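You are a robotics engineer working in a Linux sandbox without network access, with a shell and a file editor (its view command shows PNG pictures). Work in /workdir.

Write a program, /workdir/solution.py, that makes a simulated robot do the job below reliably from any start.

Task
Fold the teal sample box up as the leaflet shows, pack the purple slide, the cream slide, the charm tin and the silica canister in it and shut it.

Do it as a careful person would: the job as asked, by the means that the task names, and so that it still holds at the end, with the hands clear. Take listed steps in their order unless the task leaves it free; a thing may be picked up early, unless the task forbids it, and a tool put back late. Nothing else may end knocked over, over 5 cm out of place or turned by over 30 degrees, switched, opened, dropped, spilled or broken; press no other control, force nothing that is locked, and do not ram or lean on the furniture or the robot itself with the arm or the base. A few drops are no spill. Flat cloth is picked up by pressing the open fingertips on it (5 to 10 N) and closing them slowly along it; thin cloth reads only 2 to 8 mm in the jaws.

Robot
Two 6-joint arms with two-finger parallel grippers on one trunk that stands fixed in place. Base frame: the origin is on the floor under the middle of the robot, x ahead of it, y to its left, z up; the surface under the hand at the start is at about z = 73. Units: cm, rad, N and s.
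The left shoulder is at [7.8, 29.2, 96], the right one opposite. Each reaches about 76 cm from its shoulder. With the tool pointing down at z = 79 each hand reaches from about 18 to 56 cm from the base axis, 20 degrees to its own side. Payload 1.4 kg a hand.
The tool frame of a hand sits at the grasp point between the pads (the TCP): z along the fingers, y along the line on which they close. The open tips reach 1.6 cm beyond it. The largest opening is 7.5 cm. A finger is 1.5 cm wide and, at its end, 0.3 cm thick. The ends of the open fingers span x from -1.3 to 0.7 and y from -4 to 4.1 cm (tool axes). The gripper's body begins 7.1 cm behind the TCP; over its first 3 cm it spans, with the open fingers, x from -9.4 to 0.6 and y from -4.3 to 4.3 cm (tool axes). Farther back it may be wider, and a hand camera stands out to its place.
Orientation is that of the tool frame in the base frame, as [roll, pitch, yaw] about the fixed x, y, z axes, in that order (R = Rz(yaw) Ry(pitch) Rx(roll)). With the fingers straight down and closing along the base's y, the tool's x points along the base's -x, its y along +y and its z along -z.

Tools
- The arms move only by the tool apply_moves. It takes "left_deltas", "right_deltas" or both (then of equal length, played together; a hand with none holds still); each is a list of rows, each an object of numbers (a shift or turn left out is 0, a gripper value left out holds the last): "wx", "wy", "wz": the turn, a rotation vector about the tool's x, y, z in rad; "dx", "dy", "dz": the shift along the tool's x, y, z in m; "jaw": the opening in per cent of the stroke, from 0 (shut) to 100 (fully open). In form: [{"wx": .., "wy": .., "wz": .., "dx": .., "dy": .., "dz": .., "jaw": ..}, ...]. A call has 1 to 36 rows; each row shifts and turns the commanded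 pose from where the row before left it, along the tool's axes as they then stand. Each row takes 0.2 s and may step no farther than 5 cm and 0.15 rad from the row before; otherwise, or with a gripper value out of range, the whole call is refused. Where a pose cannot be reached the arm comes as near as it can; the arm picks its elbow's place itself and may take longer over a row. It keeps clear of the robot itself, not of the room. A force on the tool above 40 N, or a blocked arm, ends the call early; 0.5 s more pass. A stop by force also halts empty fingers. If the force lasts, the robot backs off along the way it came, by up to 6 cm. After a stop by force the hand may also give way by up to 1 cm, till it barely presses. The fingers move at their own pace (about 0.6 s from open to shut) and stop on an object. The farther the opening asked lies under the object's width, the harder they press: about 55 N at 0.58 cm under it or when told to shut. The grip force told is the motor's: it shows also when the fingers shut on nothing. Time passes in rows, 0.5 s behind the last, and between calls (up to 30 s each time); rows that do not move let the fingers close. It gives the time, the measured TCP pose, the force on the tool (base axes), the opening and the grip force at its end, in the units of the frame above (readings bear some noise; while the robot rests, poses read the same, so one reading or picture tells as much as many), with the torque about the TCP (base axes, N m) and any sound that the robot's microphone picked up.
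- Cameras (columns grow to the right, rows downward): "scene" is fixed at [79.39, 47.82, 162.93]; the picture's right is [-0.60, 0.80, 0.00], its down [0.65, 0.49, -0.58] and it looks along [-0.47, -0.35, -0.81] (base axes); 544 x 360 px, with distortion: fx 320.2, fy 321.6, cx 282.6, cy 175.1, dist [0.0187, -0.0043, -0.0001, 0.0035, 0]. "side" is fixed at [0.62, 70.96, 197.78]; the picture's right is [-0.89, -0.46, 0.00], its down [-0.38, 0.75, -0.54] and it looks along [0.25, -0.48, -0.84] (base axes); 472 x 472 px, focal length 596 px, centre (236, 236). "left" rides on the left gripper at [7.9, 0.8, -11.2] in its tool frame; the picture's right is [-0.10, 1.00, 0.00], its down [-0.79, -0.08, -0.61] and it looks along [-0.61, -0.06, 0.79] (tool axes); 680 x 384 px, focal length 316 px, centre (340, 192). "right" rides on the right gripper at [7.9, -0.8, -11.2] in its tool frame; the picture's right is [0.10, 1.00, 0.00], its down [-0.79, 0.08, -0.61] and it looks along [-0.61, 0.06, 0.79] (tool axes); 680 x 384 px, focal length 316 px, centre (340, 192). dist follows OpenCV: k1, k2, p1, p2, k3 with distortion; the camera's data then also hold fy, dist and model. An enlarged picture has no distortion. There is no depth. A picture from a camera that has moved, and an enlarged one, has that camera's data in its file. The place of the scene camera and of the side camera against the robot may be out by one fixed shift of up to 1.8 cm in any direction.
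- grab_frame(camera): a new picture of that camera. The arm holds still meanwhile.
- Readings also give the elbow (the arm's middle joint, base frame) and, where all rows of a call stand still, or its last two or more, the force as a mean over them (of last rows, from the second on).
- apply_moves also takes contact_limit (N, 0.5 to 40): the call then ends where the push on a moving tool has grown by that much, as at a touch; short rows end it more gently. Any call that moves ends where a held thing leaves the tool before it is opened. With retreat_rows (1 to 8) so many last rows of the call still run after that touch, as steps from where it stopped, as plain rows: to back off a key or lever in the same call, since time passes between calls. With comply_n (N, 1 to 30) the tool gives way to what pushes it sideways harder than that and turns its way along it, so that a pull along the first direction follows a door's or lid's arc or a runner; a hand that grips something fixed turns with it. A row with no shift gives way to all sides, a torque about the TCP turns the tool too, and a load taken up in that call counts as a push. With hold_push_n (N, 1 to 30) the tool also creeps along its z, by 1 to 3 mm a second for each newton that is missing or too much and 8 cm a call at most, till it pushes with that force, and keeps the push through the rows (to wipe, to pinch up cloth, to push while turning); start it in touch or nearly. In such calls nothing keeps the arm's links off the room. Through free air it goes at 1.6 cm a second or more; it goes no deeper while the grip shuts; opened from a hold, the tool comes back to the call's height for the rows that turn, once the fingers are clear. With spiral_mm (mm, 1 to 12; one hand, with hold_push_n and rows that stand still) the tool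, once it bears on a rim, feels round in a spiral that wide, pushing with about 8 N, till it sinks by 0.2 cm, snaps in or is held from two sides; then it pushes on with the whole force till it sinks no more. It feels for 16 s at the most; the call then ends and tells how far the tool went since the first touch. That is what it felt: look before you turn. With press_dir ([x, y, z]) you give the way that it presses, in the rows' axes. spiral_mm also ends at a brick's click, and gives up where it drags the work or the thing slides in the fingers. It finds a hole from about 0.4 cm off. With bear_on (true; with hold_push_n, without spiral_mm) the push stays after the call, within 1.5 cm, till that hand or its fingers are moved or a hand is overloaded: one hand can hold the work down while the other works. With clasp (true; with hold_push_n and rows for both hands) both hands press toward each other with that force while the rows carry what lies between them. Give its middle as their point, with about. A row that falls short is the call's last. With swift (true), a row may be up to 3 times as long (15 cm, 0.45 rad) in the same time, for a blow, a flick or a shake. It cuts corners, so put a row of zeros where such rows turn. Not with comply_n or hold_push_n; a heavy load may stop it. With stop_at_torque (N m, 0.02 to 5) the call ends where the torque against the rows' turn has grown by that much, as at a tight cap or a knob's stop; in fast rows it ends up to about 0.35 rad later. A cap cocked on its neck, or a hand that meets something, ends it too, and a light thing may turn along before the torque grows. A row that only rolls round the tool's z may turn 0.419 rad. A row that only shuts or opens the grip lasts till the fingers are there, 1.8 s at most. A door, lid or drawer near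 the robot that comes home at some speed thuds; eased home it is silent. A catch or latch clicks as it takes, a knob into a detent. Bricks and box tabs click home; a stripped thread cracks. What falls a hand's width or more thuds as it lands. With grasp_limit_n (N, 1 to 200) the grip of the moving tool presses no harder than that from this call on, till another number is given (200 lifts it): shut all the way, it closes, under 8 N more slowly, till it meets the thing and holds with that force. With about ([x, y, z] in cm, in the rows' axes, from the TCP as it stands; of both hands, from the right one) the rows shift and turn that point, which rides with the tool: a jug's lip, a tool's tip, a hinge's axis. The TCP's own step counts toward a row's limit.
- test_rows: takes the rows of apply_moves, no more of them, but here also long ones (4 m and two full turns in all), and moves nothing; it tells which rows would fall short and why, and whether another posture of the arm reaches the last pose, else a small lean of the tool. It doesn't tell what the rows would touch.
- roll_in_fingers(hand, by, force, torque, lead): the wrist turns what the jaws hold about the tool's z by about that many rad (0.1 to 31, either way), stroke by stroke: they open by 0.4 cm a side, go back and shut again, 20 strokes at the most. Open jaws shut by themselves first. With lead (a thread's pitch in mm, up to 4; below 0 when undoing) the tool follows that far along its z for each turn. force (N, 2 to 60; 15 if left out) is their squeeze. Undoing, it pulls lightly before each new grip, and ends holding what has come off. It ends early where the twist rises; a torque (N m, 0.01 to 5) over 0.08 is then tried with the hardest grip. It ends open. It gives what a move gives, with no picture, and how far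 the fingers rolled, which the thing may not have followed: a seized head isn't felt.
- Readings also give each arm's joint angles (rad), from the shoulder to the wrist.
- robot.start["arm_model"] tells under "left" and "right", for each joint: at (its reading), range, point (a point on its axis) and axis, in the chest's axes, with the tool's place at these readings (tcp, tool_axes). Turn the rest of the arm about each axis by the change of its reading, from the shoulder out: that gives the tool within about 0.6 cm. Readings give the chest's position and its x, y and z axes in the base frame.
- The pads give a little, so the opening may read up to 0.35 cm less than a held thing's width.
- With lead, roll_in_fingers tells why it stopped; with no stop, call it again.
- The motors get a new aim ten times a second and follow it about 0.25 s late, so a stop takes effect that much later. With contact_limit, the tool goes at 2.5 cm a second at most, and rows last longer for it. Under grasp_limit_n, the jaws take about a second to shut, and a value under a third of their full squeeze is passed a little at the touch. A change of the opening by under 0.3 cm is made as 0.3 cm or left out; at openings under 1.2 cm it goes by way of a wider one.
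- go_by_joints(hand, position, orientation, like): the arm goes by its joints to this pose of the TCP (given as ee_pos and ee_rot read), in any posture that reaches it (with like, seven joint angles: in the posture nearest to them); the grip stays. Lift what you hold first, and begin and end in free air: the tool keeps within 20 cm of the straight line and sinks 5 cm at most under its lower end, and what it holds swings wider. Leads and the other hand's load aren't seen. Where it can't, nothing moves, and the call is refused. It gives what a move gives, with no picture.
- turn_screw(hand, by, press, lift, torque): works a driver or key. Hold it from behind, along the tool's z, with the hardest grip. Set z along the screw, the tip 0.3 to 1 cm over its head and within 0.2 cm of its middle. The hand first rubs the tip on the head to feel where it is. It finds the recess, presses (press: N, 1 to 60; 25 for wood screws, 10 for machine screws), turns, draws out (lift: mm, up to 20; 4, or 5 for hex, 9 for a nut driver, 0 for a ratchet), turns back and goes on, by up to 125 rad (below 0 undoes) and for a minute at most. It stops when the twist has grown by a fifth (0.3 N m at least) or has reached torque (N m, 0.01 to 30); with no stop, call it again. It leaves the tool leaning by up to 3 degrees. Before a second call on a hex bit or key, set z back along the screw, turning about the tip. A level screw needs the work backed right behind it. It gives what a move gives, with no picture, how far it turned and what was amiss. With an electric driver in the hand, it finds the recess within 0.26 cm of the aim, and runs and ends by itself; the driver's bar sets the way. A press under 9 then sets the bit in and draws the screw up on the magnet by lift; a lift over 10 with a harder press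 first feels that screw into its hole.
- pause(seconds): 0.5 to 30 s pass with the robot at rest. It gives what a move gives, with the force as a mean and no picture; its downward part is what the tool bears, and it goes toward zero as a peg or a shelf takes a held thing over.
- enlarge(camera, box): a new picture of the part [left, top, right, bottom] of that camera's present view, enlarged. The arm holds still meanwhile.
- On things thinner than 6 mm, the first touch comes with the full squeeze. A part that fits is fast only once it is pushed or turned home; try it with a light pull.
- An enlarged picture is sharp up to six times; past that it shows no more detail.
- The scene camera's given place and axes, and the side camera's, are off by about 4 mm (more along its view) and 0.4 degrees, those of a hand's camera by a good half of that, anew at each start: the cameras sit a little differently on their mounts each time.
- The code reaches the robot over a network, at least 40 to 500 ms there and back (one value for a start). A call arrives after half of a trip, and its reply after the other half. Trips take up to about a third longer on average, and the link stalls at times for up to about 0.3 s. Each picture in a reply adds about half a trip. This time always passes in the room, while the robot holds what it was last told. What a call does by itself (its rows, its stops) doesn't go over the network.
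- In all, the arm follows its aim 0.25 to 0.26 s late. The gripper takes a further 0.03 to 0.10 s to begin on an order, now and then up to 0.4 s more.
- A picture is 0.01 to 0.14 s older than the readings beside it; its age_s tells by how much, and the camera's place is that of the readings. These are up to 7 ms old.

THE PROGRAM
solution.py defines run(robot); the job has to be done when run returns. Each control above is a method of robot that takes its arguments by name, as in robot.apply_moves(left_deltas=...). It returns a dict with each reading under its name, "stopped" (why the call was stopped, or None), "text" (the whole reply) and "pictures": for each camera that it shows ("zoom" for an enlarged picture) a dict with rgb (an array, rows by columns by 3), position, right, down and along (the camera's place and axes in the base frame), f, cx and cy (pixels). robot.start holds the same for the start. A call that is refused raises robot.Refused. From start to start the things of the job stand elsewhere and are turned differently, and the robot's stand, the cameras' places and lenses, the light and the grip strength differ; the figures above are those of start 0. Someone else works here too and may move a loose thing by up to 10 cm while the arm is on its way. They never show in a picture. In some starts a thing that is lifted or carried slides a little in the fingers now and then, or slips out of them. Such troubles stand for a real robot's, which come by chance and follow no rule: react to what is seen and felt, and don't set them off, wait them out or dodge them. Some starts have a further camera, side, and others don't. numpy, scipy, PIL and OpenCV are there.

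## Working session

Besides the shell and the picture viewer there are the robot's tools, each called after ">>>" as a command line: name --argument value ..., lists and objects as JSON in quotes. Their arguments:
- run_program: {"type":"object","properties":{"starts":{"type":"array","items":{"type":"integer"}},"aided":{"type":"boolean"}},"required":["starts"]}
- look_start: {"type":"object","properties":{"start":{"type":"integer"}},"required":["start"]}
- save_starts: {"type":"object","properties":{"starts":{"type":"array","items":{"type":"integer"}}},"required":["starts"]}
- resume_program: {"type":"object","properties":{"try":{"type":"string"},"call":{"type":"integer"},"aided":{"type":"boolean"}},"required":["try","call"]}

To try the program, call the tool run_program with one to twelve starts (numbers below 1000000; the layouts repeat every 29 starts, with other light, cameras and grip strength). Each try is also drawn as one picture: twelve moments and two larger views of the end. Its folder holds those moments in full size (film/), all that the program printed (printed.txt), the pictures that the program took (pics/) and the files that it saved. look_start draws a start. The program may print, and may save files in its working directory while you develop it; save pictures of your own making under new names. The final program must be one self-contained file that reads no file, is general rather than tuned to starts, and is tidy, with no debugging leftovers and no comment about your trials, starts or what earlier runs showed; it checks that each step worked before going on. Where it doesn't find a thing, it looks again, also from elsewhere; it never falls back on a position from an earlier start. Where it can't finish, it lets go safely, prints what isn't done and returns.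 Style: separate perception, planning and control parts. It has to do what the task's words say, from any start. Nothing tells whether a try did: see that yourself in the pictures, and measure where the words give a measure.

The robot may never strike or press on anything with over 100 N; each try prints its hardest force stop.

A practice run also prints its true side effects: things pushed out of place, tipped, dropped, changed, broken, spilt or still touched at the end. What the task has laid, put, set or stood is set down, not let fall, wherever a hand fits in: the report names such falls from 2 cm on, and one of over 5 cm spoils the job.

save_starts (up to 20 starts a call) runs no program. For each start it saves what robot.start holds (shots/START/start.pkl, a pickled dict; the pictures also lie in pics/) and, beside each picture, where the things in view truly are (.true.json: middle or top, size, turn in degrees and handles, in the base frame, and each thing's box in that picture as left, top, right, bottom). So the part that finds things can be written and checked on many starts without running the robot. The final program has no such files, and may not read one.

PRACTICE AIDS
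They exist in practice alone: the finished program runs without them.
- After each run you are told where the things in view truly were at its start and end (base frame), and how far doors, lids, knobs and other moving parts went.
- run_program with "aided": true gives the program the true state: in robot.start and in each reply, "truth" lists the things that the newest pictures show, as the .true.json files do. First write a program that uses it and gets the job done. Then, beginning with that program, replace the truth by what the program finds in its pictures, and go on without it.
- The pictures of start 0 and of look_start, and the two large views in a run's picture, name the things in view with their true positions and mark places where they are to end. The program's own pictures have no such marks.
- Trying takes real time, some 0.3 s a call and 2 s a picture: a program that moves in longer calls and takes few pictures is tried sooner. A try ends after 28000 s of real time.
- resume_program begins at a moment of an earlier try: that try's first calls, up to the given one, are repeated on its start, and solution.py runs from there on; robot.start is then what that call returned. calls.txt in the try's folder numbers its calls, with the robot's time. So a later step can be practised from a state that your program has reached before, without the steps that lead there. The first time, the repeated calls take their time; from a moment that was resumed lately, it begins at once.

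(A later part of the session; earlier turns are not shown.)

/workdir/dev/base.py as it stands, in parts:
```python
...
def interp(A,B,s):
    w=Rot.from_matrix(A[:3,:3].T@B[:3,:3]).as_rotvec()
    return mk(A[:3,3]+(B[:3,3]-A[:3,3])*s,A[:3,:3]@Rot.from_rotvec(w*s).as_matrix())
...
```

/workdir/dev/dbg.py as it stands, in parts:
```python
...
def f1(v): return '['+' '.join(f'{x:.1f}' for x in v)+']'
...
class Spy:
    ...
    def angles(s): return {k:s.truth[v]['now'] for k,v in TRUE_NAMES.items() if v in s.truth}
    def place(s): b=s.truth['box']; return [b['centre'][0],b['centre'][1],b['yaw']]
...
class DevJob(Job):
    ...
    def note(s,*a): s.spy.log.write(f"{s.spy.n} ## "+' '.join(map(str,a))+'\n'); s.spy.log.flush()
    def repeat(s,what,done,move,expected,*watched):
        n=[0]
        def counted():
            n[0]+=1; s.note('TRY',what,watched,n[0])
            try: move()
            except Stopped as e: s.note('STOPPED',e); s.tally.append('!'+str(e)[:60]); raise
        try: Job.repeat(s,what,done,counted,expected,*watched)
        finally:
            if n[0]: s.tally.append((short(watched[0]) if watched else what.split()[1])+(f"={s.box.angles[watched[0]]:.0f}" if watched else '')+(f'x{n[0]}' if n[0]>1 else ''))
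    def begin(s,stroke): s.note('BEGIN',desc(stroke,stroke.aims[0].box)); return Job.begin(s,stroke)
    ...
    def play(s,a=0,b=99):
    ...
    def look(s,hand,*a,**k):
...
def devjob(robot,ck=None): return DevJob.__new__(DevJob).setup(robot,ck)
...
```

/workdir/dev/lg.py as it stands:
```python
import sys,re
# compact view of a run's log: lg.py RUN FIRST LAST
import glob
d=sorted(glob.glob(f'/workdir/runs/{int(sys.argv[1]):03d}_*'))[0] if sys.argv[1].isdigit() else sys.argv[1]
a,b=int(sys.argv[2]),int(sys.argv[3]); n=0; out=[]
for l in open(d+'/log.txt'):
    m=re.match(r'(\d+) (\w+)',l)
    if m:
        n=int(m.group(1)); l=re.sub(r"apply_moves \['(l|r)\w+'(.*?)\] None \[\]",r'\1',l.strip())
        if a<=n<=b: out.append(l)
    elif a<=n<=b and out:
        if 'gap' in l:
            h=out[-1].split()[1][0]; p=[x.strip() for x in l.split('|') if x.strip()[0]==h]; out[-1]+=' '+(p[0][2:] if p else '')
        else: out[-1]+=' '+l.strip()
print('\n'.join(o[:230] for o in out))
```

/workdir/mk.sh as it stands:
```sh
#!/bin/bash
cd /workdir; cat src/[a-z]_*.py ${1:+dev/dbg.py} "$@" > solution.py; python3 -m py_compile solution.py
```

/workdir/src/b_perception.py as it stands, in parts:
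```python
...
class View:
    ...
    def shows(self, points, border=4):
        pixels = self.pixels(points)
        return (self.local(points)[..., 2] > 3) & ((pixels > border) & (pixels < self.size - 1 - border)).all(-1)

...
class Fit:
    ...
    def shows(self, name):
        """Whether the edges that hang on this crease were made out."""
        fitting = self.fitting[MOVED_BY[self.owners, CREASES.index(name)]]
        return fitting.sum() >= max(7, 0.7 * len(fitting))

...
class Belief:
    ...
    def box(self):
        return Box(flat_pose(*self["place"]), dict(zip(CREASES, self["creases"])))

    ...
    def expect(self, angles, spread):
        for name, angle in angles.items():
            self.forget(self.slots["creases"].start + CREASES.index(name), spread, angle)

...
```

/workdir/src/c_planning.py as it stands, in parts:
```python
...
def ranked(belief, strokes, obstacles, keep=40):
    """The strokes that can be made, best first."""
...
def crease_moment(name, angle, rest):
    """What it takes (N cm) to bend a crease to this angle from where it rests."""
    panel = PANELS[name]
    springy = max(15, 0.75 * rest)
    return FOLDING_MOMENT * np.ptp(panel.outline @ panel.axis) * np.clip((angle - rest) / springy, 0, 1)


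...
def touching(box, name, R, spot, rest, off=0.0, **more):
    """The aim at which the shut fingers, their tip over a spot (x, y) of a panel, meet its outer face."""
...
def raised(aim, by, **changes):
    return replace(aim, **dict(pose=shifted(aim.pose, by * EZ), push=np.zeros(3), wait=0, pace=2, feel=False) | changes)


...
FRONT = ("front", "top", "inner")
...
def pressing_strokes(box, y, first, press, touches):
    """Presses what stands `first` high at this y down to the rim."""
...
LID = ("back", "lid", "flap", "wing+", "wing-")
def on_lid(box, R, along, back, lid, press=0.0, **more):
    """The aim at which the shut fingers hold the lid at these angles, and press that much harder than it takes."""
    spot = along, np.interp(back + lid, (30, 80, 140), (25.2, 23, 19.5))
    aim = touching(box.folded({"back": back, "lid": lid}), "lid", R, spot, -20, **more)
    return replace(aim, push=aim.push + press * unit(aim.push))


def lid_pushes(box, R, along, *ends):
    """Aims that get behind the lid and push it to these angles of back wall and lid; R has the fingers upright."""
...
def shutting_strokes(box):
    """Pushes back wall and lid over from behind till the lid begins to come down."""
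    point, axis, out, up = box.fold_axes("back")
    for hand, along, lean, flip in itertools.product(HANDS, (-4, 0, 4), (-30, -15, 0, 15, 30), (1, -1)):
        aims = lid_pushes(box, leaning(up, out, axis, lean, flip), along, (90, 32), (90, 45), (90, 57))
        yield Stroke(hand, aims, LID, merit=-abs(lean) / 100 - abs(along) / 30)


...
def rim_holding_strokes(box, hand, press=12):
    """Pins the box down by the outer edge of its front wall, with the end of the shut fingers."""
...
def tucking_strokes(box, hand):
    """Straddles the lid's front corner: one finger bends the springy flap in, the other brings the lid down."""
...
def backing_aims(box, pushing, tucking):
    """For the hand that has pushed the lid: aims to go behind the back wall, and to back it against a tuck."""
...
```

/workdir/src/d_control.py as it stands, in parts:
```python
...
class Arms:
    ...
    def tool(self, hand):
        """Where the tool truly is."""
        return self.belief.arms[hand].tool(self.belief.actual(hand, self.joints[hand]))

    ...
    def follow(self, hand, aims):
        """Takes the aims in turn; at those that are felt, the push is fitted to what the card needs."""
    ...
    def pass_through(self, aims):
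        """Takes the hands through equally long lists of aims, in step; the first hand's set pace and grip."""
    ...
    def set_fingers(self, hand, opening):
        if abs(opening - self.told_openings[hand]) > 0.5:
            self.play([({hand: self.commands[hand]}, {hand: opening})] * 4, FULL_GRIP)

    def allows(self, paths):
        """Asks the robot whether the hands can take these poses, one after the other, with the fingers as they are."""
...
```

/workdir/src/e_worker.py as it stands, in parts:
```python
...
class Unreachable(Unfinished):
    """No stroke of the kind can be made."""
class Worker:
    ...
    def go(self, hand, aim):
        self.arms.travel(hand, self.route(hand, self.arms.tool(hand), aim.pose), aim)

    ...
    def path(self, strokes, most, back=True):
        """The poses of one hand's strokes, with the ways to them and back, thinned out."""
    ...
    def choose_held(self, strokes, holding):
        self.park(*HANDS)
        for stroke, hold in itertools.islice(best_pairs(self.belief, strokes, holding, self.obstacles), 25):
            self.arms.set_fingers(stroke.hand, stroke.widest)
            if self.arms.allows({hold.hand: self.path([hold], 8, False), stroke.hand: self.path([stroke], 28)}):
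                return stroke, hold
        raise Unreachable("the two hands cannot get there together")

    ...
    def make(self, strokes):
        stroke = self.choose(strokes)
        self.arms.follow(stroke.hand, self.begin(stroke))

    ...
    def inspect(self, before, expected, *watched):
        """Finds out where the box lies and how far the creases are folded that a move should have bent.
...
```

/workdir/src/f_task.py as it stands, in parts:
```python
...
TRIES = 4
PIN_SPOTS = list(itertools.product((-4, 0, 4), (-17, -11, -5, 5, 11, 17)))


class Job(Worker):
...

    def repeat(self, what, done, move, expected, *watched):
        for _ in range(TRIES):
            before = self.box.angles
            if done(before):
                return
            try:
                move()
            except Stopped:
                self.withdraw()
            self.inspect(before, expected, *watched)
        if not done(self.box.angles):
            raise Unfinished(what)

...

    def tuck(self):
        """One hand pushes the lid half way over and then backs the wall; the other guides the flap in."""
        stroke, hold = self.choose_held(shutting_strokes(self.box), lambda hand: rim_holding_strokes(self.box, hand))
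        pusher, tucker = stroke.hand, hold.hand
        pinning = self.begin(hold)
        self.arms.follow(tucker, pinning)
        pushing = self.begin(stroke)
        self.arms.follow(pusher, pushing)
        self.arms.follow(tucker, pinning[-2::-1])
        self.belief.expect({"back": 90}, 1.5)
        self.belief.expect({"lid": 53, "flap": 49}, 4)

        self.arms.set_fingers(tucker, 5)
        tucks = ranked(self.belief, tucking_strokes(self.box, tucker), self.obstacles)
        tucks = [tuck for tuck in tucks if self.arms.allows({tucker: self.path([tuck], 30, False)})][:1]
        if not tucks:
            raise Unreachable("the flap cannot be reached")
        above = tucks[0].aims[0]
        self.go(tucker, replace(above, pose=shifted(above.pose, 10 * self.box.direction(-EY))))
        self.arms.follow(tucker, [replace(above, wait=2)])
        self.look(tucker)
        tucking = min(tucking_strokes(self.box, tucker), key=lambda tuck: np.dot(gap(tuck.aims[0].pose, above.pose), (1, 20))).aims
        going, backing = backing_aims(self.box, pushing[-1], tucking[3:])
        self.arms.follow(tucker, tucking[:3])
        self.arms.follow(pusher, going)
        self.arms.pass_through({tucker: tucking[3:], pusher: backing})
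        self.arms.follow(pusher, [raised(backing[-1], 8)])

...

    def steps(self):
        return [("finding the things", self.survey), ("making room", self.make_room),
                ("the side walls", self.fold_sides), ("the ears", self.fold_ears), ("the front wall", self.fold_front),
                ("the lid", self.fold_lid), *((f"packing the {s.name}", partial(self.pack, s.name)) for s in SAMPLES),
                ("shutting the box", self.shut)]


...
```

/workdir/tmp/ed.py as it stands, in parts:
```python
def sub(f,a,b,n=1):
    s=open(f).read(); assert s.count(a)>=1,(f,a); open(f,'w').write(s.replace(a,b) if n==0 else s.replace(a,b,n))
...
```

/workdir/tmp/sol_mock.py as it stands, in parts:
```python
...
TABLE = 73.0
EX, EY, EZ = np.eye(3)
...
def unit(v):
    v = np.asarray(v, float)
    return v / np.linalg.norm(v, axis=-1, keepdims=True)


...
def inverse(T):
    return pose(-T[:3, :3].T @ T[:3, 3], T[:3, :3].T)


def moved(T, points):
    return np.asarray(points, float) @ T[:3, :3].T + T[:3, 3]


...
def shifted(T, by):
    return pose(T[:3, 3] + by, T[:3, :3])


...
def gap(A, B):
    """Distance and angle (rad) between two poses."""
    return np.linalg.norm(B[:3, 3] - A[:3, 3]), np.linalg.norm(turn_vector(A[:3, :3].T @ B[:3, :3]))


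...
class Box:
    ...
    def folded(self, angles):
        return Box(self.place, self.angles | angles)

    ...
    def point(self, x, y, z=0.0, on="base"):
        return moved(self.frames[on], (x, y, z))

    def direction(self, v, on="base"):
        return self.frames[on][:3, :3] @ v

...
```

```bash
cd /workdir && cat src/c_planning.py | tail -n +421; python3 dev/ev.py 91 649 900 back lid flap | cut -c1-200 | head -90
```

```text
    for hand, along, lean, flip in itertools.product(HANDS, places, (-15, 0, 15), (1, -1)):
        upright = leaning(up, out, axis, lean, flip)
        leading = -np.sign(upright[:, 1] @ out)

        def aim(angles, tilt, push=0.0, pull=0.0, opening=None, aside=np.zeros(3), **more):
            """The leading finger meets the inner wall near its free edge; the other backs the front wall."""
            shape = box.folded(dict(zip(FRONT, angles)))
            R, slope = rotation(axis, -tilt) @ upright, sum(angles)
            target = shape.point(-along, free_edge + inset, 0, "inner")
            if slope < 108 - tilt:
                edge = shape.point(-along, free_edge + 0.2, 0, "inner")
                down = -up * cos(tilt - 18) - out * sin(tilt - 18)
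                target = edge + down * min(inset, (edge[2] - TABLE - 0.3) / cos(tilt - 18))
            if opening is None:
                opening = (shape.point(0, -13, 0, "front") - target) @ out / cos(tilt)
            at = np.array([lowest_corner(R), leading * (opening / 2 + 0.3 * (slope < 180 - tilt)), FINGER_TIP])
            force = push * shape.direction(EZ, "inner") * (1 if slope < 185 else EZ) - pull * out
            return Aim(tool_pose(target + aside, R, at), opening, shape, force, at, **more)

        ready = aim(first, 42, opening=0, aside=2 * out)
        aims = [raised(ready, 4), ready]
        aims += [aim((front, first[1] + 6 * share, first[2] + 6 * share), 42, 1.2 * share, opening=0)
                 for front, share in zip(np.linspace(first[0], 93, 5), np.linspace(0, 1, 5))]
        aims += [aim((93, 22, 12), 35, 2.5, 0.5, 0), aim((93, 38, 13), 28, 2.5, 0.5, 2),
                 aim((93, 54, 13), 20, 2.6, 0.7, 5), aim((93, 70, 13), 14, 2.8, 1, 6.2)]
        aims += [aim((91, 80, inner), tilt, 5, 1.5, pace=0.6, feel=True) for inner, tilt in ((18, 10), (30, 6), (45, 3))]
        shut = box.folded(dict.fromkeys(FRONT, 90))

        def astride(height, opening, press=0, **more):
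            at = np.array([lowest_corner(upright), -leading * opening / 2, FINGER_TIP])
            target = box.point(-along, -HALF_WIDTH - CARD / 2, CARD + height)
            return Aim(tool_pose(target, upright, at), opening, shut, -press * up, at * (1, 0, 1), **more)

        aims += [astride(1.5, 3.9, 7, pace=0.6), astride(0, 3.6, 9, pace=0.6, wait=1), astride(0.3, 3.6, wait=1),
                 replace(astride(0.3, 0.9, wait=8, grip=25), opening=0), astride(0.3, 1.0, wait=1)]
        aims += [replace(aims[-1], opening=3.5, wait=3)]
        aims += [raised(aims[-1], 7)]
        yield Stroke(hand, aims, (*FRONT, "base"), merit=-abs(lean) / 100 - abs(along) / 30)


def seating_strokes(box, along):
    """Pinches the rolled front wall and wipes it down till its tabs click into the floor."""
    point, axis, out, up = box.fold_axes("front")
    for hand, lean, flip in itertools.product(HANDS, (-15, 0, 15), (1, -1)):
        R = leaning(up, out, axis, lean, flip)

        def aim(height, opening, press=0, **more):
            return Aim(tool_pose(box.point(along, -7.3, height), R, TIP), opening, box, -press * EZ, TIP, **more)

        aims = [aim(11, 3.2), aim(2.5, 3.2, wait=1), aim(2.5, 0, wait=8, grip=18)]
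        aims += [aim(2.3, 0, press, wait=2, grip=18, pace=0.6) for press in (8, 16, 20, 24, 28)]
        aims += [aim(2, 0, wait=2, grip=18), aim(2, 2.8, wait=3), aim(11, 2.8)]
        yield Stroke(hand, aims, (*FRONT, "base"), merit=-abs(lean) / 40)


def pressing_strokes(box, y, first, press, touches):
    """Presses what stands `first` high at this y down to the rim."""
    for hand, bearing, lean, flip in itertools.product(HANDS, (90, 270), (0, 15), (1, -1)):
        across = box.direction(toward(bearing))
        R, tip = tool_axes(across * sin(lean) - EZ * cos(lean), flip * across), TIP - 0.45 * EX

        def aim(height, press=0, **more):
            return Aim(tool_pose(box.point(0, y, height), R, tip), 2, box, -press * EZ, tip, **more)

        aims = [aim(first + 5), aim(first + 0.8), aim(RIM + 0.1, press / 3, pace=0.5, wait=1),
                aim(RIM, press, pace=0.5, wait=3), aim(RIM + 0.4, pace=0.5, wait=1), aim(first + 2, pace=0.5), aim(first + 5)]
        yield Stroke(hand, aims, touches, merit=-lean / 60)


def holding_strokes(box, hand, spots, press=20):
    """Pins the box down with both fingertips."""
    for (x, y), bearing, lean, flip in itertools.product(spots, range(0, 360, 30), (15, 30), (1, -1)):
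        R = tool_axes(-EZ * cos(lean) - toward(bearing) * sin(lean), flip * toward(bearing))
        tip = np.array([lowest_corner(R), 0, FINGER_TIP])

        def aim(height, press=0, **more):
            return Aim(tool_pose(box.point(x, y, CARD + height), R, tip), 6, box, -press * EZ, tip, **more)

        yield Stroke(hand, [aim(8), aim(0.8, pace=2), aim(0, press / 3, pace=0.6), aim(0, press, wait=1)],
                     ("base", "front", "back", "lid"))


def dragging_strokes(box, hand, spots, goal):
    """One hand's part in sliding the box to a goal: a fingertip presses on it and pulls along."""
    course = [box.at(place) for place in places_between(place_of(box.place), goal)]
    for (x, y), bearing, lean, flip in itertools.product(spots, range(0, 360, 30), (10, 25), (1, -1)):
        R = tool_axes(-EZ * cos(lean) - toward(bearing) * sin(lean), flip * toward(bearing))
        tip, track = np.array([lowest_corner(R), 0, FINGER_TIP]), [shape.point(x, y, CARD) for shape in course]
        way = track[-1] - track[0]
        pull = 0.25 * way / max(np.linalg.norm(way), 2)

        def aim(i, height=0.0, push=np.zeros(3), **more):
            return Aim(tool_pose(track[i] + height * EZ, R, tip), 0, course[i], push, tip, **more)

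        aims = [aim(0, 7), aim(0, 0.8, pace=2), aim(0, 0, -7 * EZ, pace=0.7, wait=1)]
        aims += [aim(i, 0, 7 * (pull - EZ)) for i in range(1, len(course))]
        aims += [aim(-1, 0, 4 * (pull - EZ), wait=2), aim(-1, 0, -2 * EZ, wait=2), aim(-1, 1.5, pace=0.6), aim(-1, 7, pace=2)]
        yield Stroke(hand, aims, ("base", *FRONT, "back", "lid"), merit=-abs(x) / 30)


def places_between(start, goal):
    return np.linspace(start, [*goal[:2], start[2] + wrapped(goal[2] - start[2])], 5)


LID = ("back", "lid", "flap", "wing+", "wing-")


def on_lid(box, R, along, back, lid, press=0.0, **more):
    """The aim at which the shut fingers hold the lid at these angles, and press that much harder than it takes."""
    spot = along, np.interp(back + lid, (30, 80, 140), (25.2, 23, 19.5))
    aim = touching(box.folded({"back": back, "lid": lid}), "lid", R, spot, -20, **more)
    return replace(aim, push=aim.push + press * unit(aim.push))


def lid_pushes(box, R, along, *ends):
    """Aims that get behind the lid and push it to these angles of back wall and lid; R has the fingers upright."""
    def aim(back, lid, **more):
        tilt = np.interp(back + lid, (20, 120), (52, 44))
        return on_lid(box, rotation(box.crease("back")[1], -tilt) @ R, along, back, lid, **more)

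    first = box.angles["back"], box.angles["lid"]
    ready = aim(*first, off=2.5, pace=2)
    ready = replace(ready, push=np.zeros(3))
    behind = replace(ready, pose=shifted(ready.pose, 5 * box.direction(EY)))
    course = [*np.linspace(first, (90, max(first[1], 14)), 6), *ends]
    return [raised(behind, 11), behind, ready] + [aim(*angles, pace=1.3) for angles in course]


def raising_strokes(box):
    """Hoists the lid by its flap till the fingers can get behind it, then pushes the back wall upright."""
    point, axis, out, up = box.fold_axes("back")
    first = np.array([box.angles[name] for name in ("back", "lid", "flap")])
    for hand, along, lean, flip in itertools.product(HANDS, (-4, 0, 4), (-30, -15, 0, 15, 30), (1, -1)):
        upright = leaning(up, out, axis, lean, flip)

        def on_flap(angles, opening, lift=0.0, back=0.0, **more):
            shape = box.folded(dict(zip(("back", "lid", "flap"), angles)))
            R = rotation(axis, min(sum(angles), 90) - 90) @ upright
            return Aim(tool_pose(shape.point(along, 30.3 + back, CARD / 2, "flap"), R, TIP), opening, shape,
                       lift * shape.direction(EZ, "lid"), **more)

        taken, top, rest = first + (0, 0, 12), np.array([60, 4, 32]), np.array([25, 2, first[2]])
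        aims = [on_flap(taken, 3.2, back=8), on_flap(taken, 3.2, back=3, pace=2), on_flap(taken, 3.2),
                on_flap(taken, 0, wait=6, grip=10)]
        aims += [on_flap(angles, 0, 1, grip=10, pace=1.5) for angles in np.linspace(taken, top, 7)[1:]]
        aims += [on_flap(angles, 0, grip=10, pace=1.5) for angles in np.linspace(top, rest, 4)[1:]]
        aims += [on_flap(rest, 3.2, wait=3), on_flap(rest, 3.2, back=4.5, pace=2)]
        pushes = lid_pushes(aims[-1].box, upright, along, (90, 18))
        aims += pushes + [replace(aim, push=aim.push / 2, pace=2) for aim in pushes[-3:2:-1]]
        aims += [replace(aims[-1], pose=shifted(aims[-1].pose, 4 * out), push=np.zeros(3))]
        yield Stroke(hand, aims + [raised(aims[-1], 8)], LID, merit=-abs(lean) / 100 - abs(along) / 30)


def shutting_strokes(box):
    """Pushes back wall and lid over from behind till the lid begins to come down."""
    point, axis, out, up = box.fold_axes("back")
    for hand, along, lean, flip in itertools.product(HANDS, (-4, 0, 4), (-30, -15, 0, 15, 30), (1, -1)):
        aims = lid_pushes(box, leaning(up, out, axis, lean, flip), along, (90, 32), (90, 45), (90, 57))
        yield Stroke(hand, aims, LID, merit=-abs(lean) / 100 - abs(along) / 30)


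def before_box(box):
    """Orientations that lean out over the front wall with the camera toward the lid, and their merits."""
    for tilt, bearing in itertools.product((30, 38), (-30, -15, 0, 15, 30)):
        inward = rotation(EZ, bearing) @ box.direction(EY)
        yield tool_axes(inward * sin(tilt) - EZ * cos(tilt), inward), -abs(bearing) / 100 - (tilt - 30) / 50


def rim_holding_strokes(box, hand, press=12):
    """Pins the box down by the outer edge of its front wall, with the end of the shut fingers."""
    for along, (R, merit) in itertools.product((-4, 0, 4), before_box(box)):
        def aim(height, press=0, out=0, **more):
            at = TIP - 0.4 * EX
            return Aim(tool_pose(box.point(along, -HALF_WIDTH - out, RIM + height), R, at), 0, box, -press * EZ, at, **more)

        yield Stroke(hand, [aim(3, out=5), aim(1.2, pace=2), aim(0, press / 3, pace=0.6), aim(0, press, wait=1)],
                     (*FRONT, "base"), merit - abs(along) / 20)


def tucking_strokes(box, hand):
    """Straddles the lid's front corner: one finger bends the springy flap in, the other brings the lid down."""
    point, axis, out, up = box.fold_axes("front")
    lid, flap = box.angles["lid"], box.angles["flap"]
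    for along, lean, flip in itertools.product((-3, 0, 3), (-30, -15, 0, 15, 30), (1, -1)):
        upright = leaning(up, out, axis, lean, flip)

        def aim(back, lid, angle, opening=5.0, free=0.0, press=0.6, **more):
            shape = box.folded({"back": back, "lid": lid, "flap": angle})
            outer = shape.point(along, 27.87 + 3.0, -free, "flap")
            x, y, z = moved(inverse(shape.frames["lid"]), outer)
            inner = shape.point(along, y - math.sqrt(opening ** 2 - z ** 2), 0, "lid")
            R = rotation(axis, -math.degrees(math.asin((inner - outer) @ up / opening))) @ upright
            at = np.array([lowest_corner(R), np.sign(R[:, 1] @ out) * opening / 2, FINGER_TIP])
            bending = 0 if free else crease_moment("flap", angle, flap) / 3.0
            push = bending * shape.direction(EZ, "flap") + press * shape.direction(EZ, "lid")
            return Aim(tool_pose(outer, R, at), opening, shape, push, at, **more)

        ready = aim(90, lid, flap, press=0)
        aims = [raised(ready, 5), raised(ready, 1.2), aim(90, lid + 1, flap + 8, pace=0.6, wait=1)]
        aims += [aim(*angles, pace=0.6) for angles in np.linspace((90, lid + 1, flap + 8), (87, 63, 104), 6)[1:]]
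        aims += [aim(87, 70, 104, pace=0.6), aim(87, 77, 101, pace=0.6, wait=1)]
        aims += [aim(87, 77, 90, 6.5, 2.5, 1.5, wait=2), aim(88, 84, 90, 6.5, 3.2, 3, pace=0.6, wait=1)]
        yield Stroke(hand, aims + [raised(aims[-1], 1.5, pace=0.5), raised(aims[-1], 7)], (*LID, *FRONT),
                     -abs(lean) / 100 - abs(along) / 20)


def backing_aims(box, pushing, tucking):
    """For the hand that has pushed the lid: aims to go behind the back wall, and to back it against a tuck."""
    R, along = pushing.pose[:3, :3], moved(inverse(box.place), pushing.pose[:3, 3])[0]

    def behind(force, **more):
        aim = touching(box.folded({"back": 89}), "back", R, (along, HALF_WIDTH + 4.9), 80, 0 if force > 0 else 1.5, **more)
        return replace(aim, push=max(force, 0) * box.direction(-EY))

    off = replace(on_lid(box, R, along, 90, 54, off=2), push=np.zeros(3))
    return ([off, raised(behind(0), 3), behind(0), behind(0.5, pace=0.6, wait=1)],
            [behind(max(0.1, aim.push @ box.direction(EY)) * (aim.opening < 6)) for aim in tucking])


# ======================================================================================================
# Planning: where the box and the samples go, and how a sample is carried
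# ======================================================================================================

SAMPLE_GRIP = 20


def station(box, table, near_edge=False):
    """Where both hands can work on the box: square to the robot, its lid to one side.

    With `near_edge`, the crease that lies toward the robot has to have the table under it.
    """
    yaw = 180 * round(place_of(box.place)[2] / 180)
    y = -7 * cos(yaw)
    edge = 41 - table.inset(np.array([41, y, TABLE]))
    behind = table.obstacles[abs(table.obstacles[:, 1] - y) < 25, 0]
    farthest = behind[behind > edge + 30].min(initial=99) - 19.5
    return np.array([max(min(41, farthest), min(edge + 12.5, 99 if near_edge else 42)), y, yaw])


def work_zone(box, stations):
    """Gives how far a sample lies beyond what the blank sweeps on its way, and beyond what the hands need round it."""
    swept = np.vstack([box.at(place).cloud()[::4] for place in places_between(place_of(box.place), stations[0])])
    before = lifted(list(itertools.product((-3, 0, 3), (-22, -25, -28))), 0)
    worked = np.vstack([np.vstack([box.at(place).cloud()[::4], moved(flat_pose(*place), before)]) for place in stations])
    return lambda sample: min(sample.room(swept) - 1.5, sample.room(worked) - 4.5)


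def resting_places(belief, sample, table, others, room):
    """Free places on the table at which a sample is easy to take up again, and their merits."""
    spots = table.free[(table.free[:, :2] % 3 == 0).all(1) & (table.free[:, 0] > 26)]
    reach = np.min([np.linalg.norm(spots[:, :2] - arm.foot[:2], axis=1) for arm in belief.arms.values()], 0)
    travel = np.linalg.norm(spots[:, :2] - sample.place[:2], axis=1)
    places = []
    near = (reach < 58) & (travel > 3.5)
    for spot, merit in zip(spots[near], (-np.maximum(reach - 45, 0) / 12 - travel / 60)[near]):
        for yaw in range(0, 360, 30 if sample.is_slide else 360):
            there = sample.at((*spot[:2], yaw))
            apart = min(there.room(others) - 2.5, table.inset(there.spine()).min() - sample.radius - 2.5)
            if apart > 0:
                places.append((merit + comfort(apart, 3) / 2 + 2 * comfort(room(there), 2), there.place))
    return sorted(places, key=lambda item: -item[0])[:60]


def slot_places(box, sample):
    near = -np.sign(box.direction(EX)[0])
    spot = box.point(near * sample.slot[0], sample.slot[1])
    return [(0.0, np.array([*spot[:2], place_of(box.place)[2] + yaw])) for yaw in ((90, 270) if sample.is_slide else (0,))]


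def is_packed(box, sample):
    """Whether a sample lies in the box, clear of where wings and flap come down."""
    x, y, _ = moved(inverse(box.place), sample.spine()).T
    return abs(x).max() + sample.radius < 10.1 and y.min() - sample.radius > -5.8 and y.max() + sample.radius < 7.6


def holds(sample):
    """Where to take a sample: the lowest point of the fingertips, the line that they close on, and a merit."""
    if sample.is_slide:
        return [((0, -1.2, 0.1), 0, 0), ((0, -4.2, 0.1), 0, -1), ((0, 4.2, 0.1), 0, -1),
                ((1.5, 1.3, 1.8), 90, -2), ((-1.5, 1.3, 1.8), 90, -2)]
    return [((0, 0, height), bearing, -height / 2) for bearing in range(0, 180, 15) for height in (0.1, 1.0)]


def grasping_strokes(box, sample):
    frame = flat_pose(*sample.place)
    tilts = (0, 10, -10, 20, -20, 30, -30, 38, -38, 44, -44, 50, -50)
    for hand, (spot, bearing, merit), tilt, flip in itertools.product(HANDS, holds(sample), tilts, (1, -1)):
        closing = frame[:3, :3] @ toward(bearing)
        R = rotation(closing, tilt) @ tool_axes(-EZ, flip * np.cross(closing, EZ))
        pad, corner = np.array([-0.45, 0, FINGER_TIP - 0.8]), np.array([lowest_corner(R), 0, FINGER_TIP])
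        T = tool_pose(moved(frame, spot) + EZ * (R @ (pad - corner))[2], R, pad)
        down = Aim(T, FULL_OPENING - 0.3, box, -2 * EZ * (spot[2] < 0.5), corner, wait=1)
        shut = replace(down, opening=0, grip=SAMPLE_GRIP, wait=8)
        aims = [raised(down, 7), raised(down, 2), down, shut, raised(shut, 1.5, pace=0.5), raised(shut, 5, pace=1.5)]
        yield Stroke(hand, aims, ("base",), merit - abs(tilt) / 40)


def setting_strokes(box, sample, grasp, places, width):
    """Sets down what a grasp holds, as it stood, and lets go."""
    held = grasp.aims[2]
    for (merit, place), turn in itertools.product(places, range(0, 360, 360 if sample.is_slide else 15)):
        T = flat_pose(*place + (0, 0, turn)) @ inverse(flat_pose(*sample.place)) @ held.pose
        down = Aim(T, 0, box, -1.5 * EZ, held.at, pace=0.4, wait=2, grip=SAMPLE_GRIP)
        free = replace(down, opening=width + 1.1, push=held.push / 2, wait=4)
        aims = [raised(down, 9), raised(down, 1.2, pace=1.2), down, free, raised(free, 3, pace=0.6), raised(free, 9, pace=1.5)]
        yield Stroke(grasp.hand, aims, ("base",), merit)


def best_carriages(belief, box, sample, places, obstacles):
    """Pairs of a grasp and a setting down, best first."""
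    pairs = []
    for grasp in ranked(belief, grasping_strokes(box, sample), obstacles, 16):
        settings = setting_strokes(box, sample, grasp, places, 2 * sample.radius - sample.is_slide * 0.8)
        pairs += [(grasp, setting) for setting in ranked(belief, settings, obstacles, 6)[:2]]
    return sorted(pairs, key=lambda pair: -pair[0].merit - pair[1].merit)
649 STEP shutting the box | 649 TRY the flap is not tucked in ('lid',) 1 | 650 l [41.0 6.1 -177.0] 31 0 46 | 652 BEGIN left m=0.00 p=[0.0 -8.1 7.7] z=[0.00 0.50 -0.87] x=[0.00 0.87 0.50] | 655 BEGIN r
```

```bash
cd /workdir && python3 dev/ev.py 91 649 720 back lid flap | tr '|' '\n' | cut -c1-170 | head -80
```

```text
649 STEP shutting the box 
 649 TRY the flap is not tucked in ('lid',) 1 
 650 l [41.0 6.1 -177.0] 31 0 46 
 652 BEGIN left m=0.00 p=[0.0 -8.1 7.7] z=[0.00 0.50 -0.87] x=[0.00 0.87 0.50] 
 655 BEGIN right m=0.00 p=[0.0 25.8 7.1] z=[-0.00 -0.78 -0.63] x=[1.00 -0.00 -0.00] 
 658 r  90 44 46 
 659 r  90 49 46 
 673 l  90 54 53 
 675 l [41.0 6.5 -177.0] 90 74 61 
 676 l [41.0 6.6 -177.0] 84 61 53 
 680 l  84 43 54 
 681 LOOK left -1.00 n0 err[-0.8 -0.1 0.1] lid81/43 flap93/54 
 684 LOOK left -1.00 n0 err[-0.8 -0.1 0.1] lid81/43 flap93/54 
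 685 l  48 43 54 
 688 LOOK right -1.00 n0 err[-0.8 -0.1 0.1] back33/48 lid-0/43 flap49/54 
 691 LOOK right 0.91 n164 err[-0.9 -0.2 0.5] back56/48 lid31/43 flap70/54 
 691 TRY the flap is not tucked in ('lid',) 2 
 694 BEGIN left m=0.00 p=[0.0 -8.1 7.7] z=[0.00 0.50 -0.87] x=[-0.00 0.87 0.50] 
 696 LOOK left 0.95 n123 err[-1.0 0.0 0.8] back55/48 flap70/54 
 697 BEGIN right m=0.00 p=[0.0 15.4 15.0] z=[-0.00 -0.73 -0.69] x=[1.00 0.00 -0.00] 
 699 LOOK right 0.94 n108 err[-1.3 -1.6 1.1] back59/48 lid32/43 flap64/54 
 700 r [41.0 6.7 -177.0] 66 56 53 
 701 l [41.1 8.3 -177.0] 67 55 53 
 711 l [41.2 8.3 -177.0] 68 54 53 
 712 l  68 54 54 
 713 LOOK left -1.00 n0 err[-1.5 -3.3 1.1] back90/68 flap49/54 be+92/99 be-85/98 
 714 l  68 54 93 
 715 r [41.2 8.3 -176.0] 69 54 93 
 716 l [42.4 8.9 -179.0] 50 41 93 
 717 l  49 41 70
```

View /workdir/runs/091_start4/film.png

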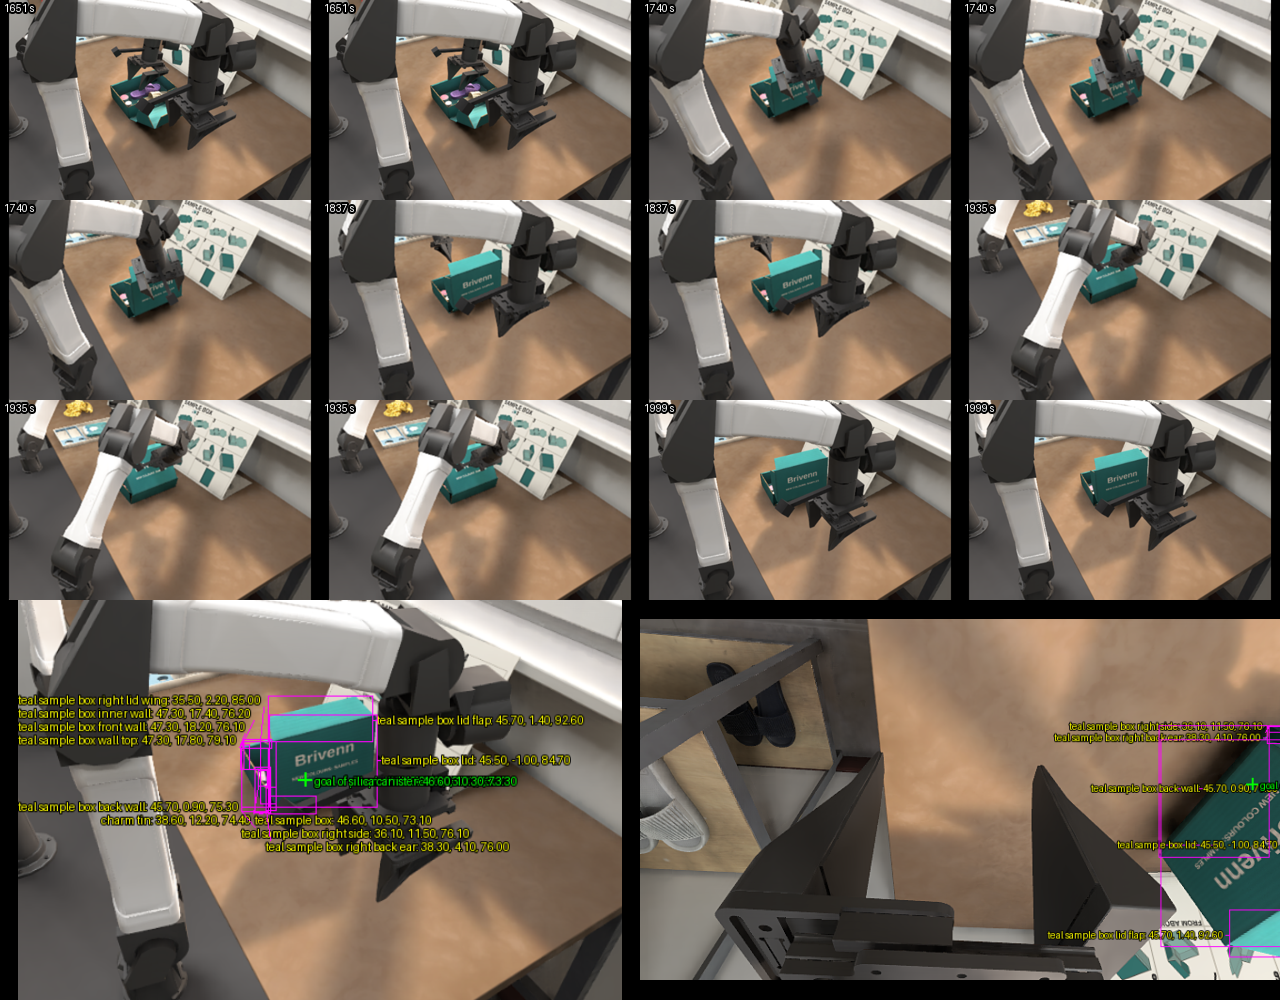

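```bash
cd /workdir && python3 dev/lg.py 91 656 681 | cut -c1-220 | head -70; ls runs/091_start4 | head -30 | tr '\n' ' '
```

```text
656 r [41.0 6.1 -177.0] front=90 top=82 inner=97 back=31? flap=46 s+=90 s-=90 fe+=90? fe-=90? be+=92 be-=88 w+=90 w-=93? gap 0.4 0d F[-2.9 0.8 -0.0] w0.0
657 LOOK right 0.95 n173 err[-0.8 0.4 0.1]
658 r [41.0 6.1 -177.0] front=90 top=82 inner=97 back=90 lid=44 flap=46 s+=90? s-=90? fe+=90? fe-=90? be+=92 be-=90 w+=90 w-=93 gap 1.5 2d F[-5.2 -2.4 3.9] w0.0
659 r [41.0 6.1 -177.0] front=90 top=82 inner=97 back=90 lid=49 flap=46 s+=90? s-=90? fe+=90? fe-=90? be+=92 be-=90 w+=90 w-=93 gap 1.7 2d F[-5.4 -2.8 2.5] w0.0
660 l [41.0 6.1 -177.0] front=90 top=82 inner=97 back=90 lid=49 flap=46 s+=90? s-=90? fe+=90? fe-=90? be+=92 be-=90 w+=90 w-=93 gap 0.2 0d F[5.0 -0.4 -1.9] w0.0
661 l [41.0 6.1 -177.0] front=90 top=82 inner=97 back=90 lid=49 flap=46 s+=90? s-=90? fe+=90? fe-=90? be+=92 be-=90 w+=90 w-=93 gap 0.3 0d F[0.1 -0.0 -0.1] w5.02
662 test []
663 test []
664 test []
665 test []
666 test []
667 test []
668 test []
669 test []
670 l [41.0 6.1 -177.0] front=90? top=82 inner=97 back=90 lid=49 flap=46 s+=90? s-=90 fe+=90? fe-=90? be+=92 be-=90 w+=90 w-=93 gap 0.2 0d F[0.8 -0.2 0.6] w5.02
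671 l [41.0 6.1 -177.0] front=90? top=82 inner=97 back=90 lid=49 flap=46 s+=90? s-=90 fe+=90? fe-=90? be+=92 be-=90 w+=90 w-=93 gap 0.1 1d F[-2.5 1.9 -0.7] w5.02
672 LOOK left 0.95 n73 err[-0.8 0.4 0.1]
673 l [41.0 6.1 -177.0] front=90 top=82 inner=97 back=90 lid=54 flap=53 s+=90? s-=90? fe+=90? fe-=90? be+=92 be-=90 w+=90 w-=93 gap 0.3 1d F[3.8 -3.9 0.8] w5.02
674 r [41.0 6.1 -177.0] front=90 top=82 inner=97 back=90 lid=54 flap=53 s+=90? s-=90? fe+=90? fe-=90? be+=92 be-=90 w+=90 w-=93 gap 0.5 0d F[-2.3 -0.8 0.8] w0.0
675 l [41.0 6.5 -177.0] front=90 top=82 inner=97 back=90 lid=74 flap=61 s+=90? s-=90? fe+=90? fe-=90? be+=92 be-=90 w+=90 w-=93 gap 0.5 1d F[0.4 -0.3 0.1] w6.51
676 l [41.0 6.6 -177.0] front=90 top=82 inner=97 back=84 lid=61 flap=53 s+=90? s-=90? fe+=90? fe-=90? be+=89 be-=89 w+=90 w-=93 gap 0.4 1d F[0.2 -1.8 -0.8] w6.5
677 r [41.0 6.6 -177.0] front=90 top=82 inner=97 back=84 lid=61 flap=53 s+=90? s-=90? fe+=90? fe-=90? be+=89 be-=89 w+=90 w-=93 gap 0.2 1d F[-1.1 0.5 -1.0] w0.0
678 r [41.0 6.6 -177.0] front=90 top=82 inner=97 back=84 lid=61 flap=53 s+=90 s-=90 fe+=90? fe-=90? be+=89? be-=89? w+=90 w-=93 gap 0.1 1d F[2.7 -0.5 1.2] w7.49
679 test []
680 l [41.0 6.6 -177.0] front=90 top=82 inner=97 back=84? lid=43 flap=54 s+=90 s-=90 fe+=90? fe-=90? be+=89? be-=88 w+=90 w-=93 gap 0.1 1d F[0.4 0.3 0.8] w7.5
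681 LOOK left -1.00 n0 err[-0.8 -0.1 0.1] lid81/43 flap93/54
calls.txt film film.png log.txt pics printed.txt solution.py v654_left.jpg v654_left.vw v657_right.jpg v657_right.vw v672_left.jpg v672_left.vw v681_left.jpg v681_left.vw v684_left.jpg v684_left.vw v688_right.jpg v688_right.vw v691_right.jpg v691_right.vw v696_left.jpg v696_left.vw v699_right.jpg v699_right.vw v713_left.jpg v713_left.vw v722_left.jpg v722_left.vw v725_left.jpg 
```

```bash
cd /workdir && cat tmp/ed.py && cat > tmp/e1.py <<'EOF'
exec(open('/workdir/tmp/ed.py').read())
sub(C,'''def on_lid(box, R, along, back, lid, press=0.0, **more):
    """The aim at which the shut fingers hold the lid at these angles, and press that much harder than it takes."""
    spot = along, np.interp(back + lid, (30, 80, 140), (25.2, 23, 19.5))
    aim = touching(box.folded({"back": back, "lid": lid}), "lid", R, spot, -20, **more)
    return replace(aim, push=aim.push + press * unit(aim.push))
''','''def on_lid(box, R, along, back, lid, **more):
    """The aim at which the shut fingers hold the lid at these angles.

    A lid that is bent already is met at its hinge till the back wall stands, or its wings would land on the ears.
    """
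    spot = along, 15 if lid > 25 and back < 90 else np.interp(back + lid, (30, 80, 140), (25.2, 23, 19.5))
    return touching(box.folded({"back": back, "lid": lid}), "lid", R, spot, -20, **more)
''')
sub(C,'''    course = [*np.linspace(first, (90, max(first[1], 14)), 6), *ends]
''','''    course = [*np.linspace(first, (89.5, max(first[1], 14)), 6), *((90, max(first[1], lid)) for lid in ends)]
''')
sub(C,'''and push it to these angles of back wall and lid; R has''','''and push it upright and on to these angles; R has''')
sub(C,'lid_pushes(aims[-1].box, upright, along, (90, 18))','lid_pushes(aims[-1].box, upright, along, 18)')
sub(C,'along, (90, 32), (90, 45), (90, 57))','along, 32, 45, 57)')
sub(C,'''        def aim(back, lid, angle, opening=5.0, free=0.0, press=0.6, **more):
            shape = box.folded({"back": back, "lid": lid, "flap": angle})
            outer = shape.point(along, 27.87 + 3.0, -free, "flap")
''','''        def aim(back, lid, angle, free=0.0, press=0.6, **more):
            shape = box.folded({"back": back, "lid": lid, "flap": angle})
            lever = np.interp(lid, (63, 74), (3.8, 3.0))
            opening = 6.5 if free else lever + 2
            outer = shape.point(along, 27.87 + lever, -free, "flap")
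''')
sub(C,'''crease_moment("flap", angle, flap) / 3.0''','''crease_moment("flap", angle, flap) / lever''')
sub(C,'''        aims = [raised(ready, 5), raised(ready, 1.2), aim(90, lid + 1, flap + 8, pace=0.6, wait=1)]
        aims += [aim(*angles, pace=0.6) for angles in np.linspace((90, lid + 1, flap + 8), (87, 63, 104), 6)[1:]]
        aims += [aim(87, 70, 104, pace=0.6), aim(87, 77, 101, pace=0.6, wait=1)]
        aims += [aim(87, 77, 90, 6.5, 2.5, 1.5, wait=2), aim(88, 84, 90, 6.5, 3.2, 3, pace=0.6, wait=1)]
''','''        held = 90, max(lid, 52), flap + 6
        aims = [raised(ready, 5), raised(ready, 1.2), aim(*held, press=0.3, pace=0.6, wait=1)]
        aims += [aim(*angles, press=0.3, pace=0.6) for angles in np.linspace(held, (88, 59, 106), 6)[1:]]
        aims += [aim(87, 64, 106, pace=0.6), aim(87, 70, 105, pace=0.6), aim(87, 77, 101, pace=0.6, wait=1)]
        aims += [aim(87, 77, 90, 2.5, 1.5, wait=2), aim(88, 84, 90, 3.2, 3, pace=0.6, wait=1)]
''')
a=open(T).read(); i=a.index('    def tuck(self):'); j=a.index('    def steps(self):')
a=a[:i]+'''    def over_flap(self, hand):
        """Takes a hand over the lid's front corner, looks there, and returns the aims that tuck the flap in."""
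        self.arms.set_fingers(hand, 5.8)
        tucks = ranked(self.belief, tucking_strokes(self.box, hand), self.obstacles)
        tuck = next((tuck for tuck in tucks if self.arms.allows({hand: self.path([tuck], 30, False)})), None)
        if not tuck:
            raise Unreachable("the flap cannot be reached")
        above = tuck.aims[0]
        self.go(hand, replace(above, pose=shifted(above.pose, 10 * self.box.direction(-EY))))
        self.arms.follow(hand, [replace(above, wait=2)])
        self.look(hand)
        return min(tucking_strokes(self.box, hand), key=lambda tuck: np.dot(gap(tuck.aims[0].pose, above.pose), (1, 20))).aims

    def has_sprung_open(self, hand):
        for guess in (SPRUNG, TUCKED):
            self.belief.expect(guess, 7)
            fit = self.look(hand)
            if fit and fit.shows("lid"):
                return self.box.angles["lid"] < 68
        return False

    def tuck(self):
        """One hand pushes the lid half way over and then backs the wall; the other guides the flap in."""
        stroke, hold = self.choose_held(shutting_strokes(self.box), lambda hand: rim_holding_strokes(self.box, hand))
        pusher, tucker = stroke.hand, hold.hand
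        pinning = self.begin(hold)
        self.arms.follow(tucker, pinning)
        pushing = self.begin(stroke)
        self.arms.follow(pusher, pushing)
        self.arms.follow(tucker, pinning[-2::-1])
        self.belief.expect({"back": 90}, 1.5)
        self.belief.expect({"lid": 52, "flap": self.box.angles["flap"]}, 4)
        for attempt in range(3):
            tucking = self.over_flap(tucker)
            going, backing = backing_aims(self.box, pushing[-1], tucking[3:])
            self.arms.follow(tucker, tucking[:3])
            self.arms.follow(pusher, going[-1:] if attempt else going)
            self.arms.pass_through({tucker: tucking[3:], pusher: backing})
            if not self.has_sprung_open(tucker):
                break
        self.arms.follow(pusher, [raised(backing[-1], 8)])

    def shut(self):
        self.samples.clear()
        self.repeat("the flap is not tucked in", lambda now: now["back"] + now["lid"] > 162, self.tuck,
                    TUCKED | {"back": 87}, "lid", failed=SPRUNG | {"back": 48})
        self.repeat("the lid is not down", lambda now: now["back"] + now["lid"] > 177, lambda: self.make(
            pressing_strokes(self.box, -3, self.box.point(0, 24, 0, "lid")[2] - TABLE, 10, (*LID, *FRONT))),
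            {"back": 88, "lid": 93}, "lid")

'''+a[j:]
open(T,'w').write(a)
sub(T,'''PIN_SPOTS = list(itertools.product((-4, 0, 4), (-17, -11, -5, 5, 11, 17)))
''','''PIN_SPOTS = list(itertools.product((-4, 0, 4), (-17, -11, -5, 5, 11, 17)))
TUCKED, SPRUNG = {"lid": 81, "flap": 93}, {"lid": 45, "flap": 58}
''')
sub(T,'''    def repeat(self, what, done, move, expected, *watched):''','''    def repeat(self, what, done, move, expected, *watched, failed=None):''')
sub(T,'''            self.inspect(before, expected, *watched)''','''            self.inspect(before | (failed or {}), expected, *watched)''')
sub(D,'''    def repeat(s,what,done,move,expected,*watched):''','''    def repeat(s,what,done,move,expected,*watched,**kw):''')
sub(D,'''Job.repeat(s,what,done,counted,expected,*watched)''','''Job.repeat(s,what,done,counted,expected,*watched,**kw)''')
EOF
python3 tmp/e1.py && cat > dev/t1.py <<'EOF'
CHEAT=False
def run(robot):
    j=devjob(robot,'/workdir/runs/089_start4/ck_9.pkl')
    orig=j.arms.pass_through
    def pt(d):
        if len(d)<2: return orig(d)
        hs=list(d)
        for i in range(len(d[hs[0]])):
            orig({h:[d[h][i]] for h in hs}); a=d[hs[0]][i]; t=j.spy.angles(); M=inverse(j.box.place)@j.arms.tool(hs[0])
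            print(i,*[round(a.box.angles[n]) for n in('back','lid','flap')],'|',*[round(t[n]) for n in('back','lid','flap')],f1(moved(M,a.at)-moved(inverse(j.box.place)@a.pose,a.at)),f1(j.spy.place()[:2]))
    j.arms.pass_through=pt
    j.play(10)
EOF
./mk.sh dev/t1.py
```

```text
def sub(f,a,b,n=1):
    s=open(f).read(); assert s.count(a)>=1,(f,a); open(f,'w').write(s.replace(a,b) if n==0 else s.replace(a,b,n))
G,P,C,K,W,T=('/workdir/src/'+x+'.py' for x in('a_geometry','b_perception','c_planning','d_control','e_worker','f_task')); D='/workdir/dev/dbg.py'
```

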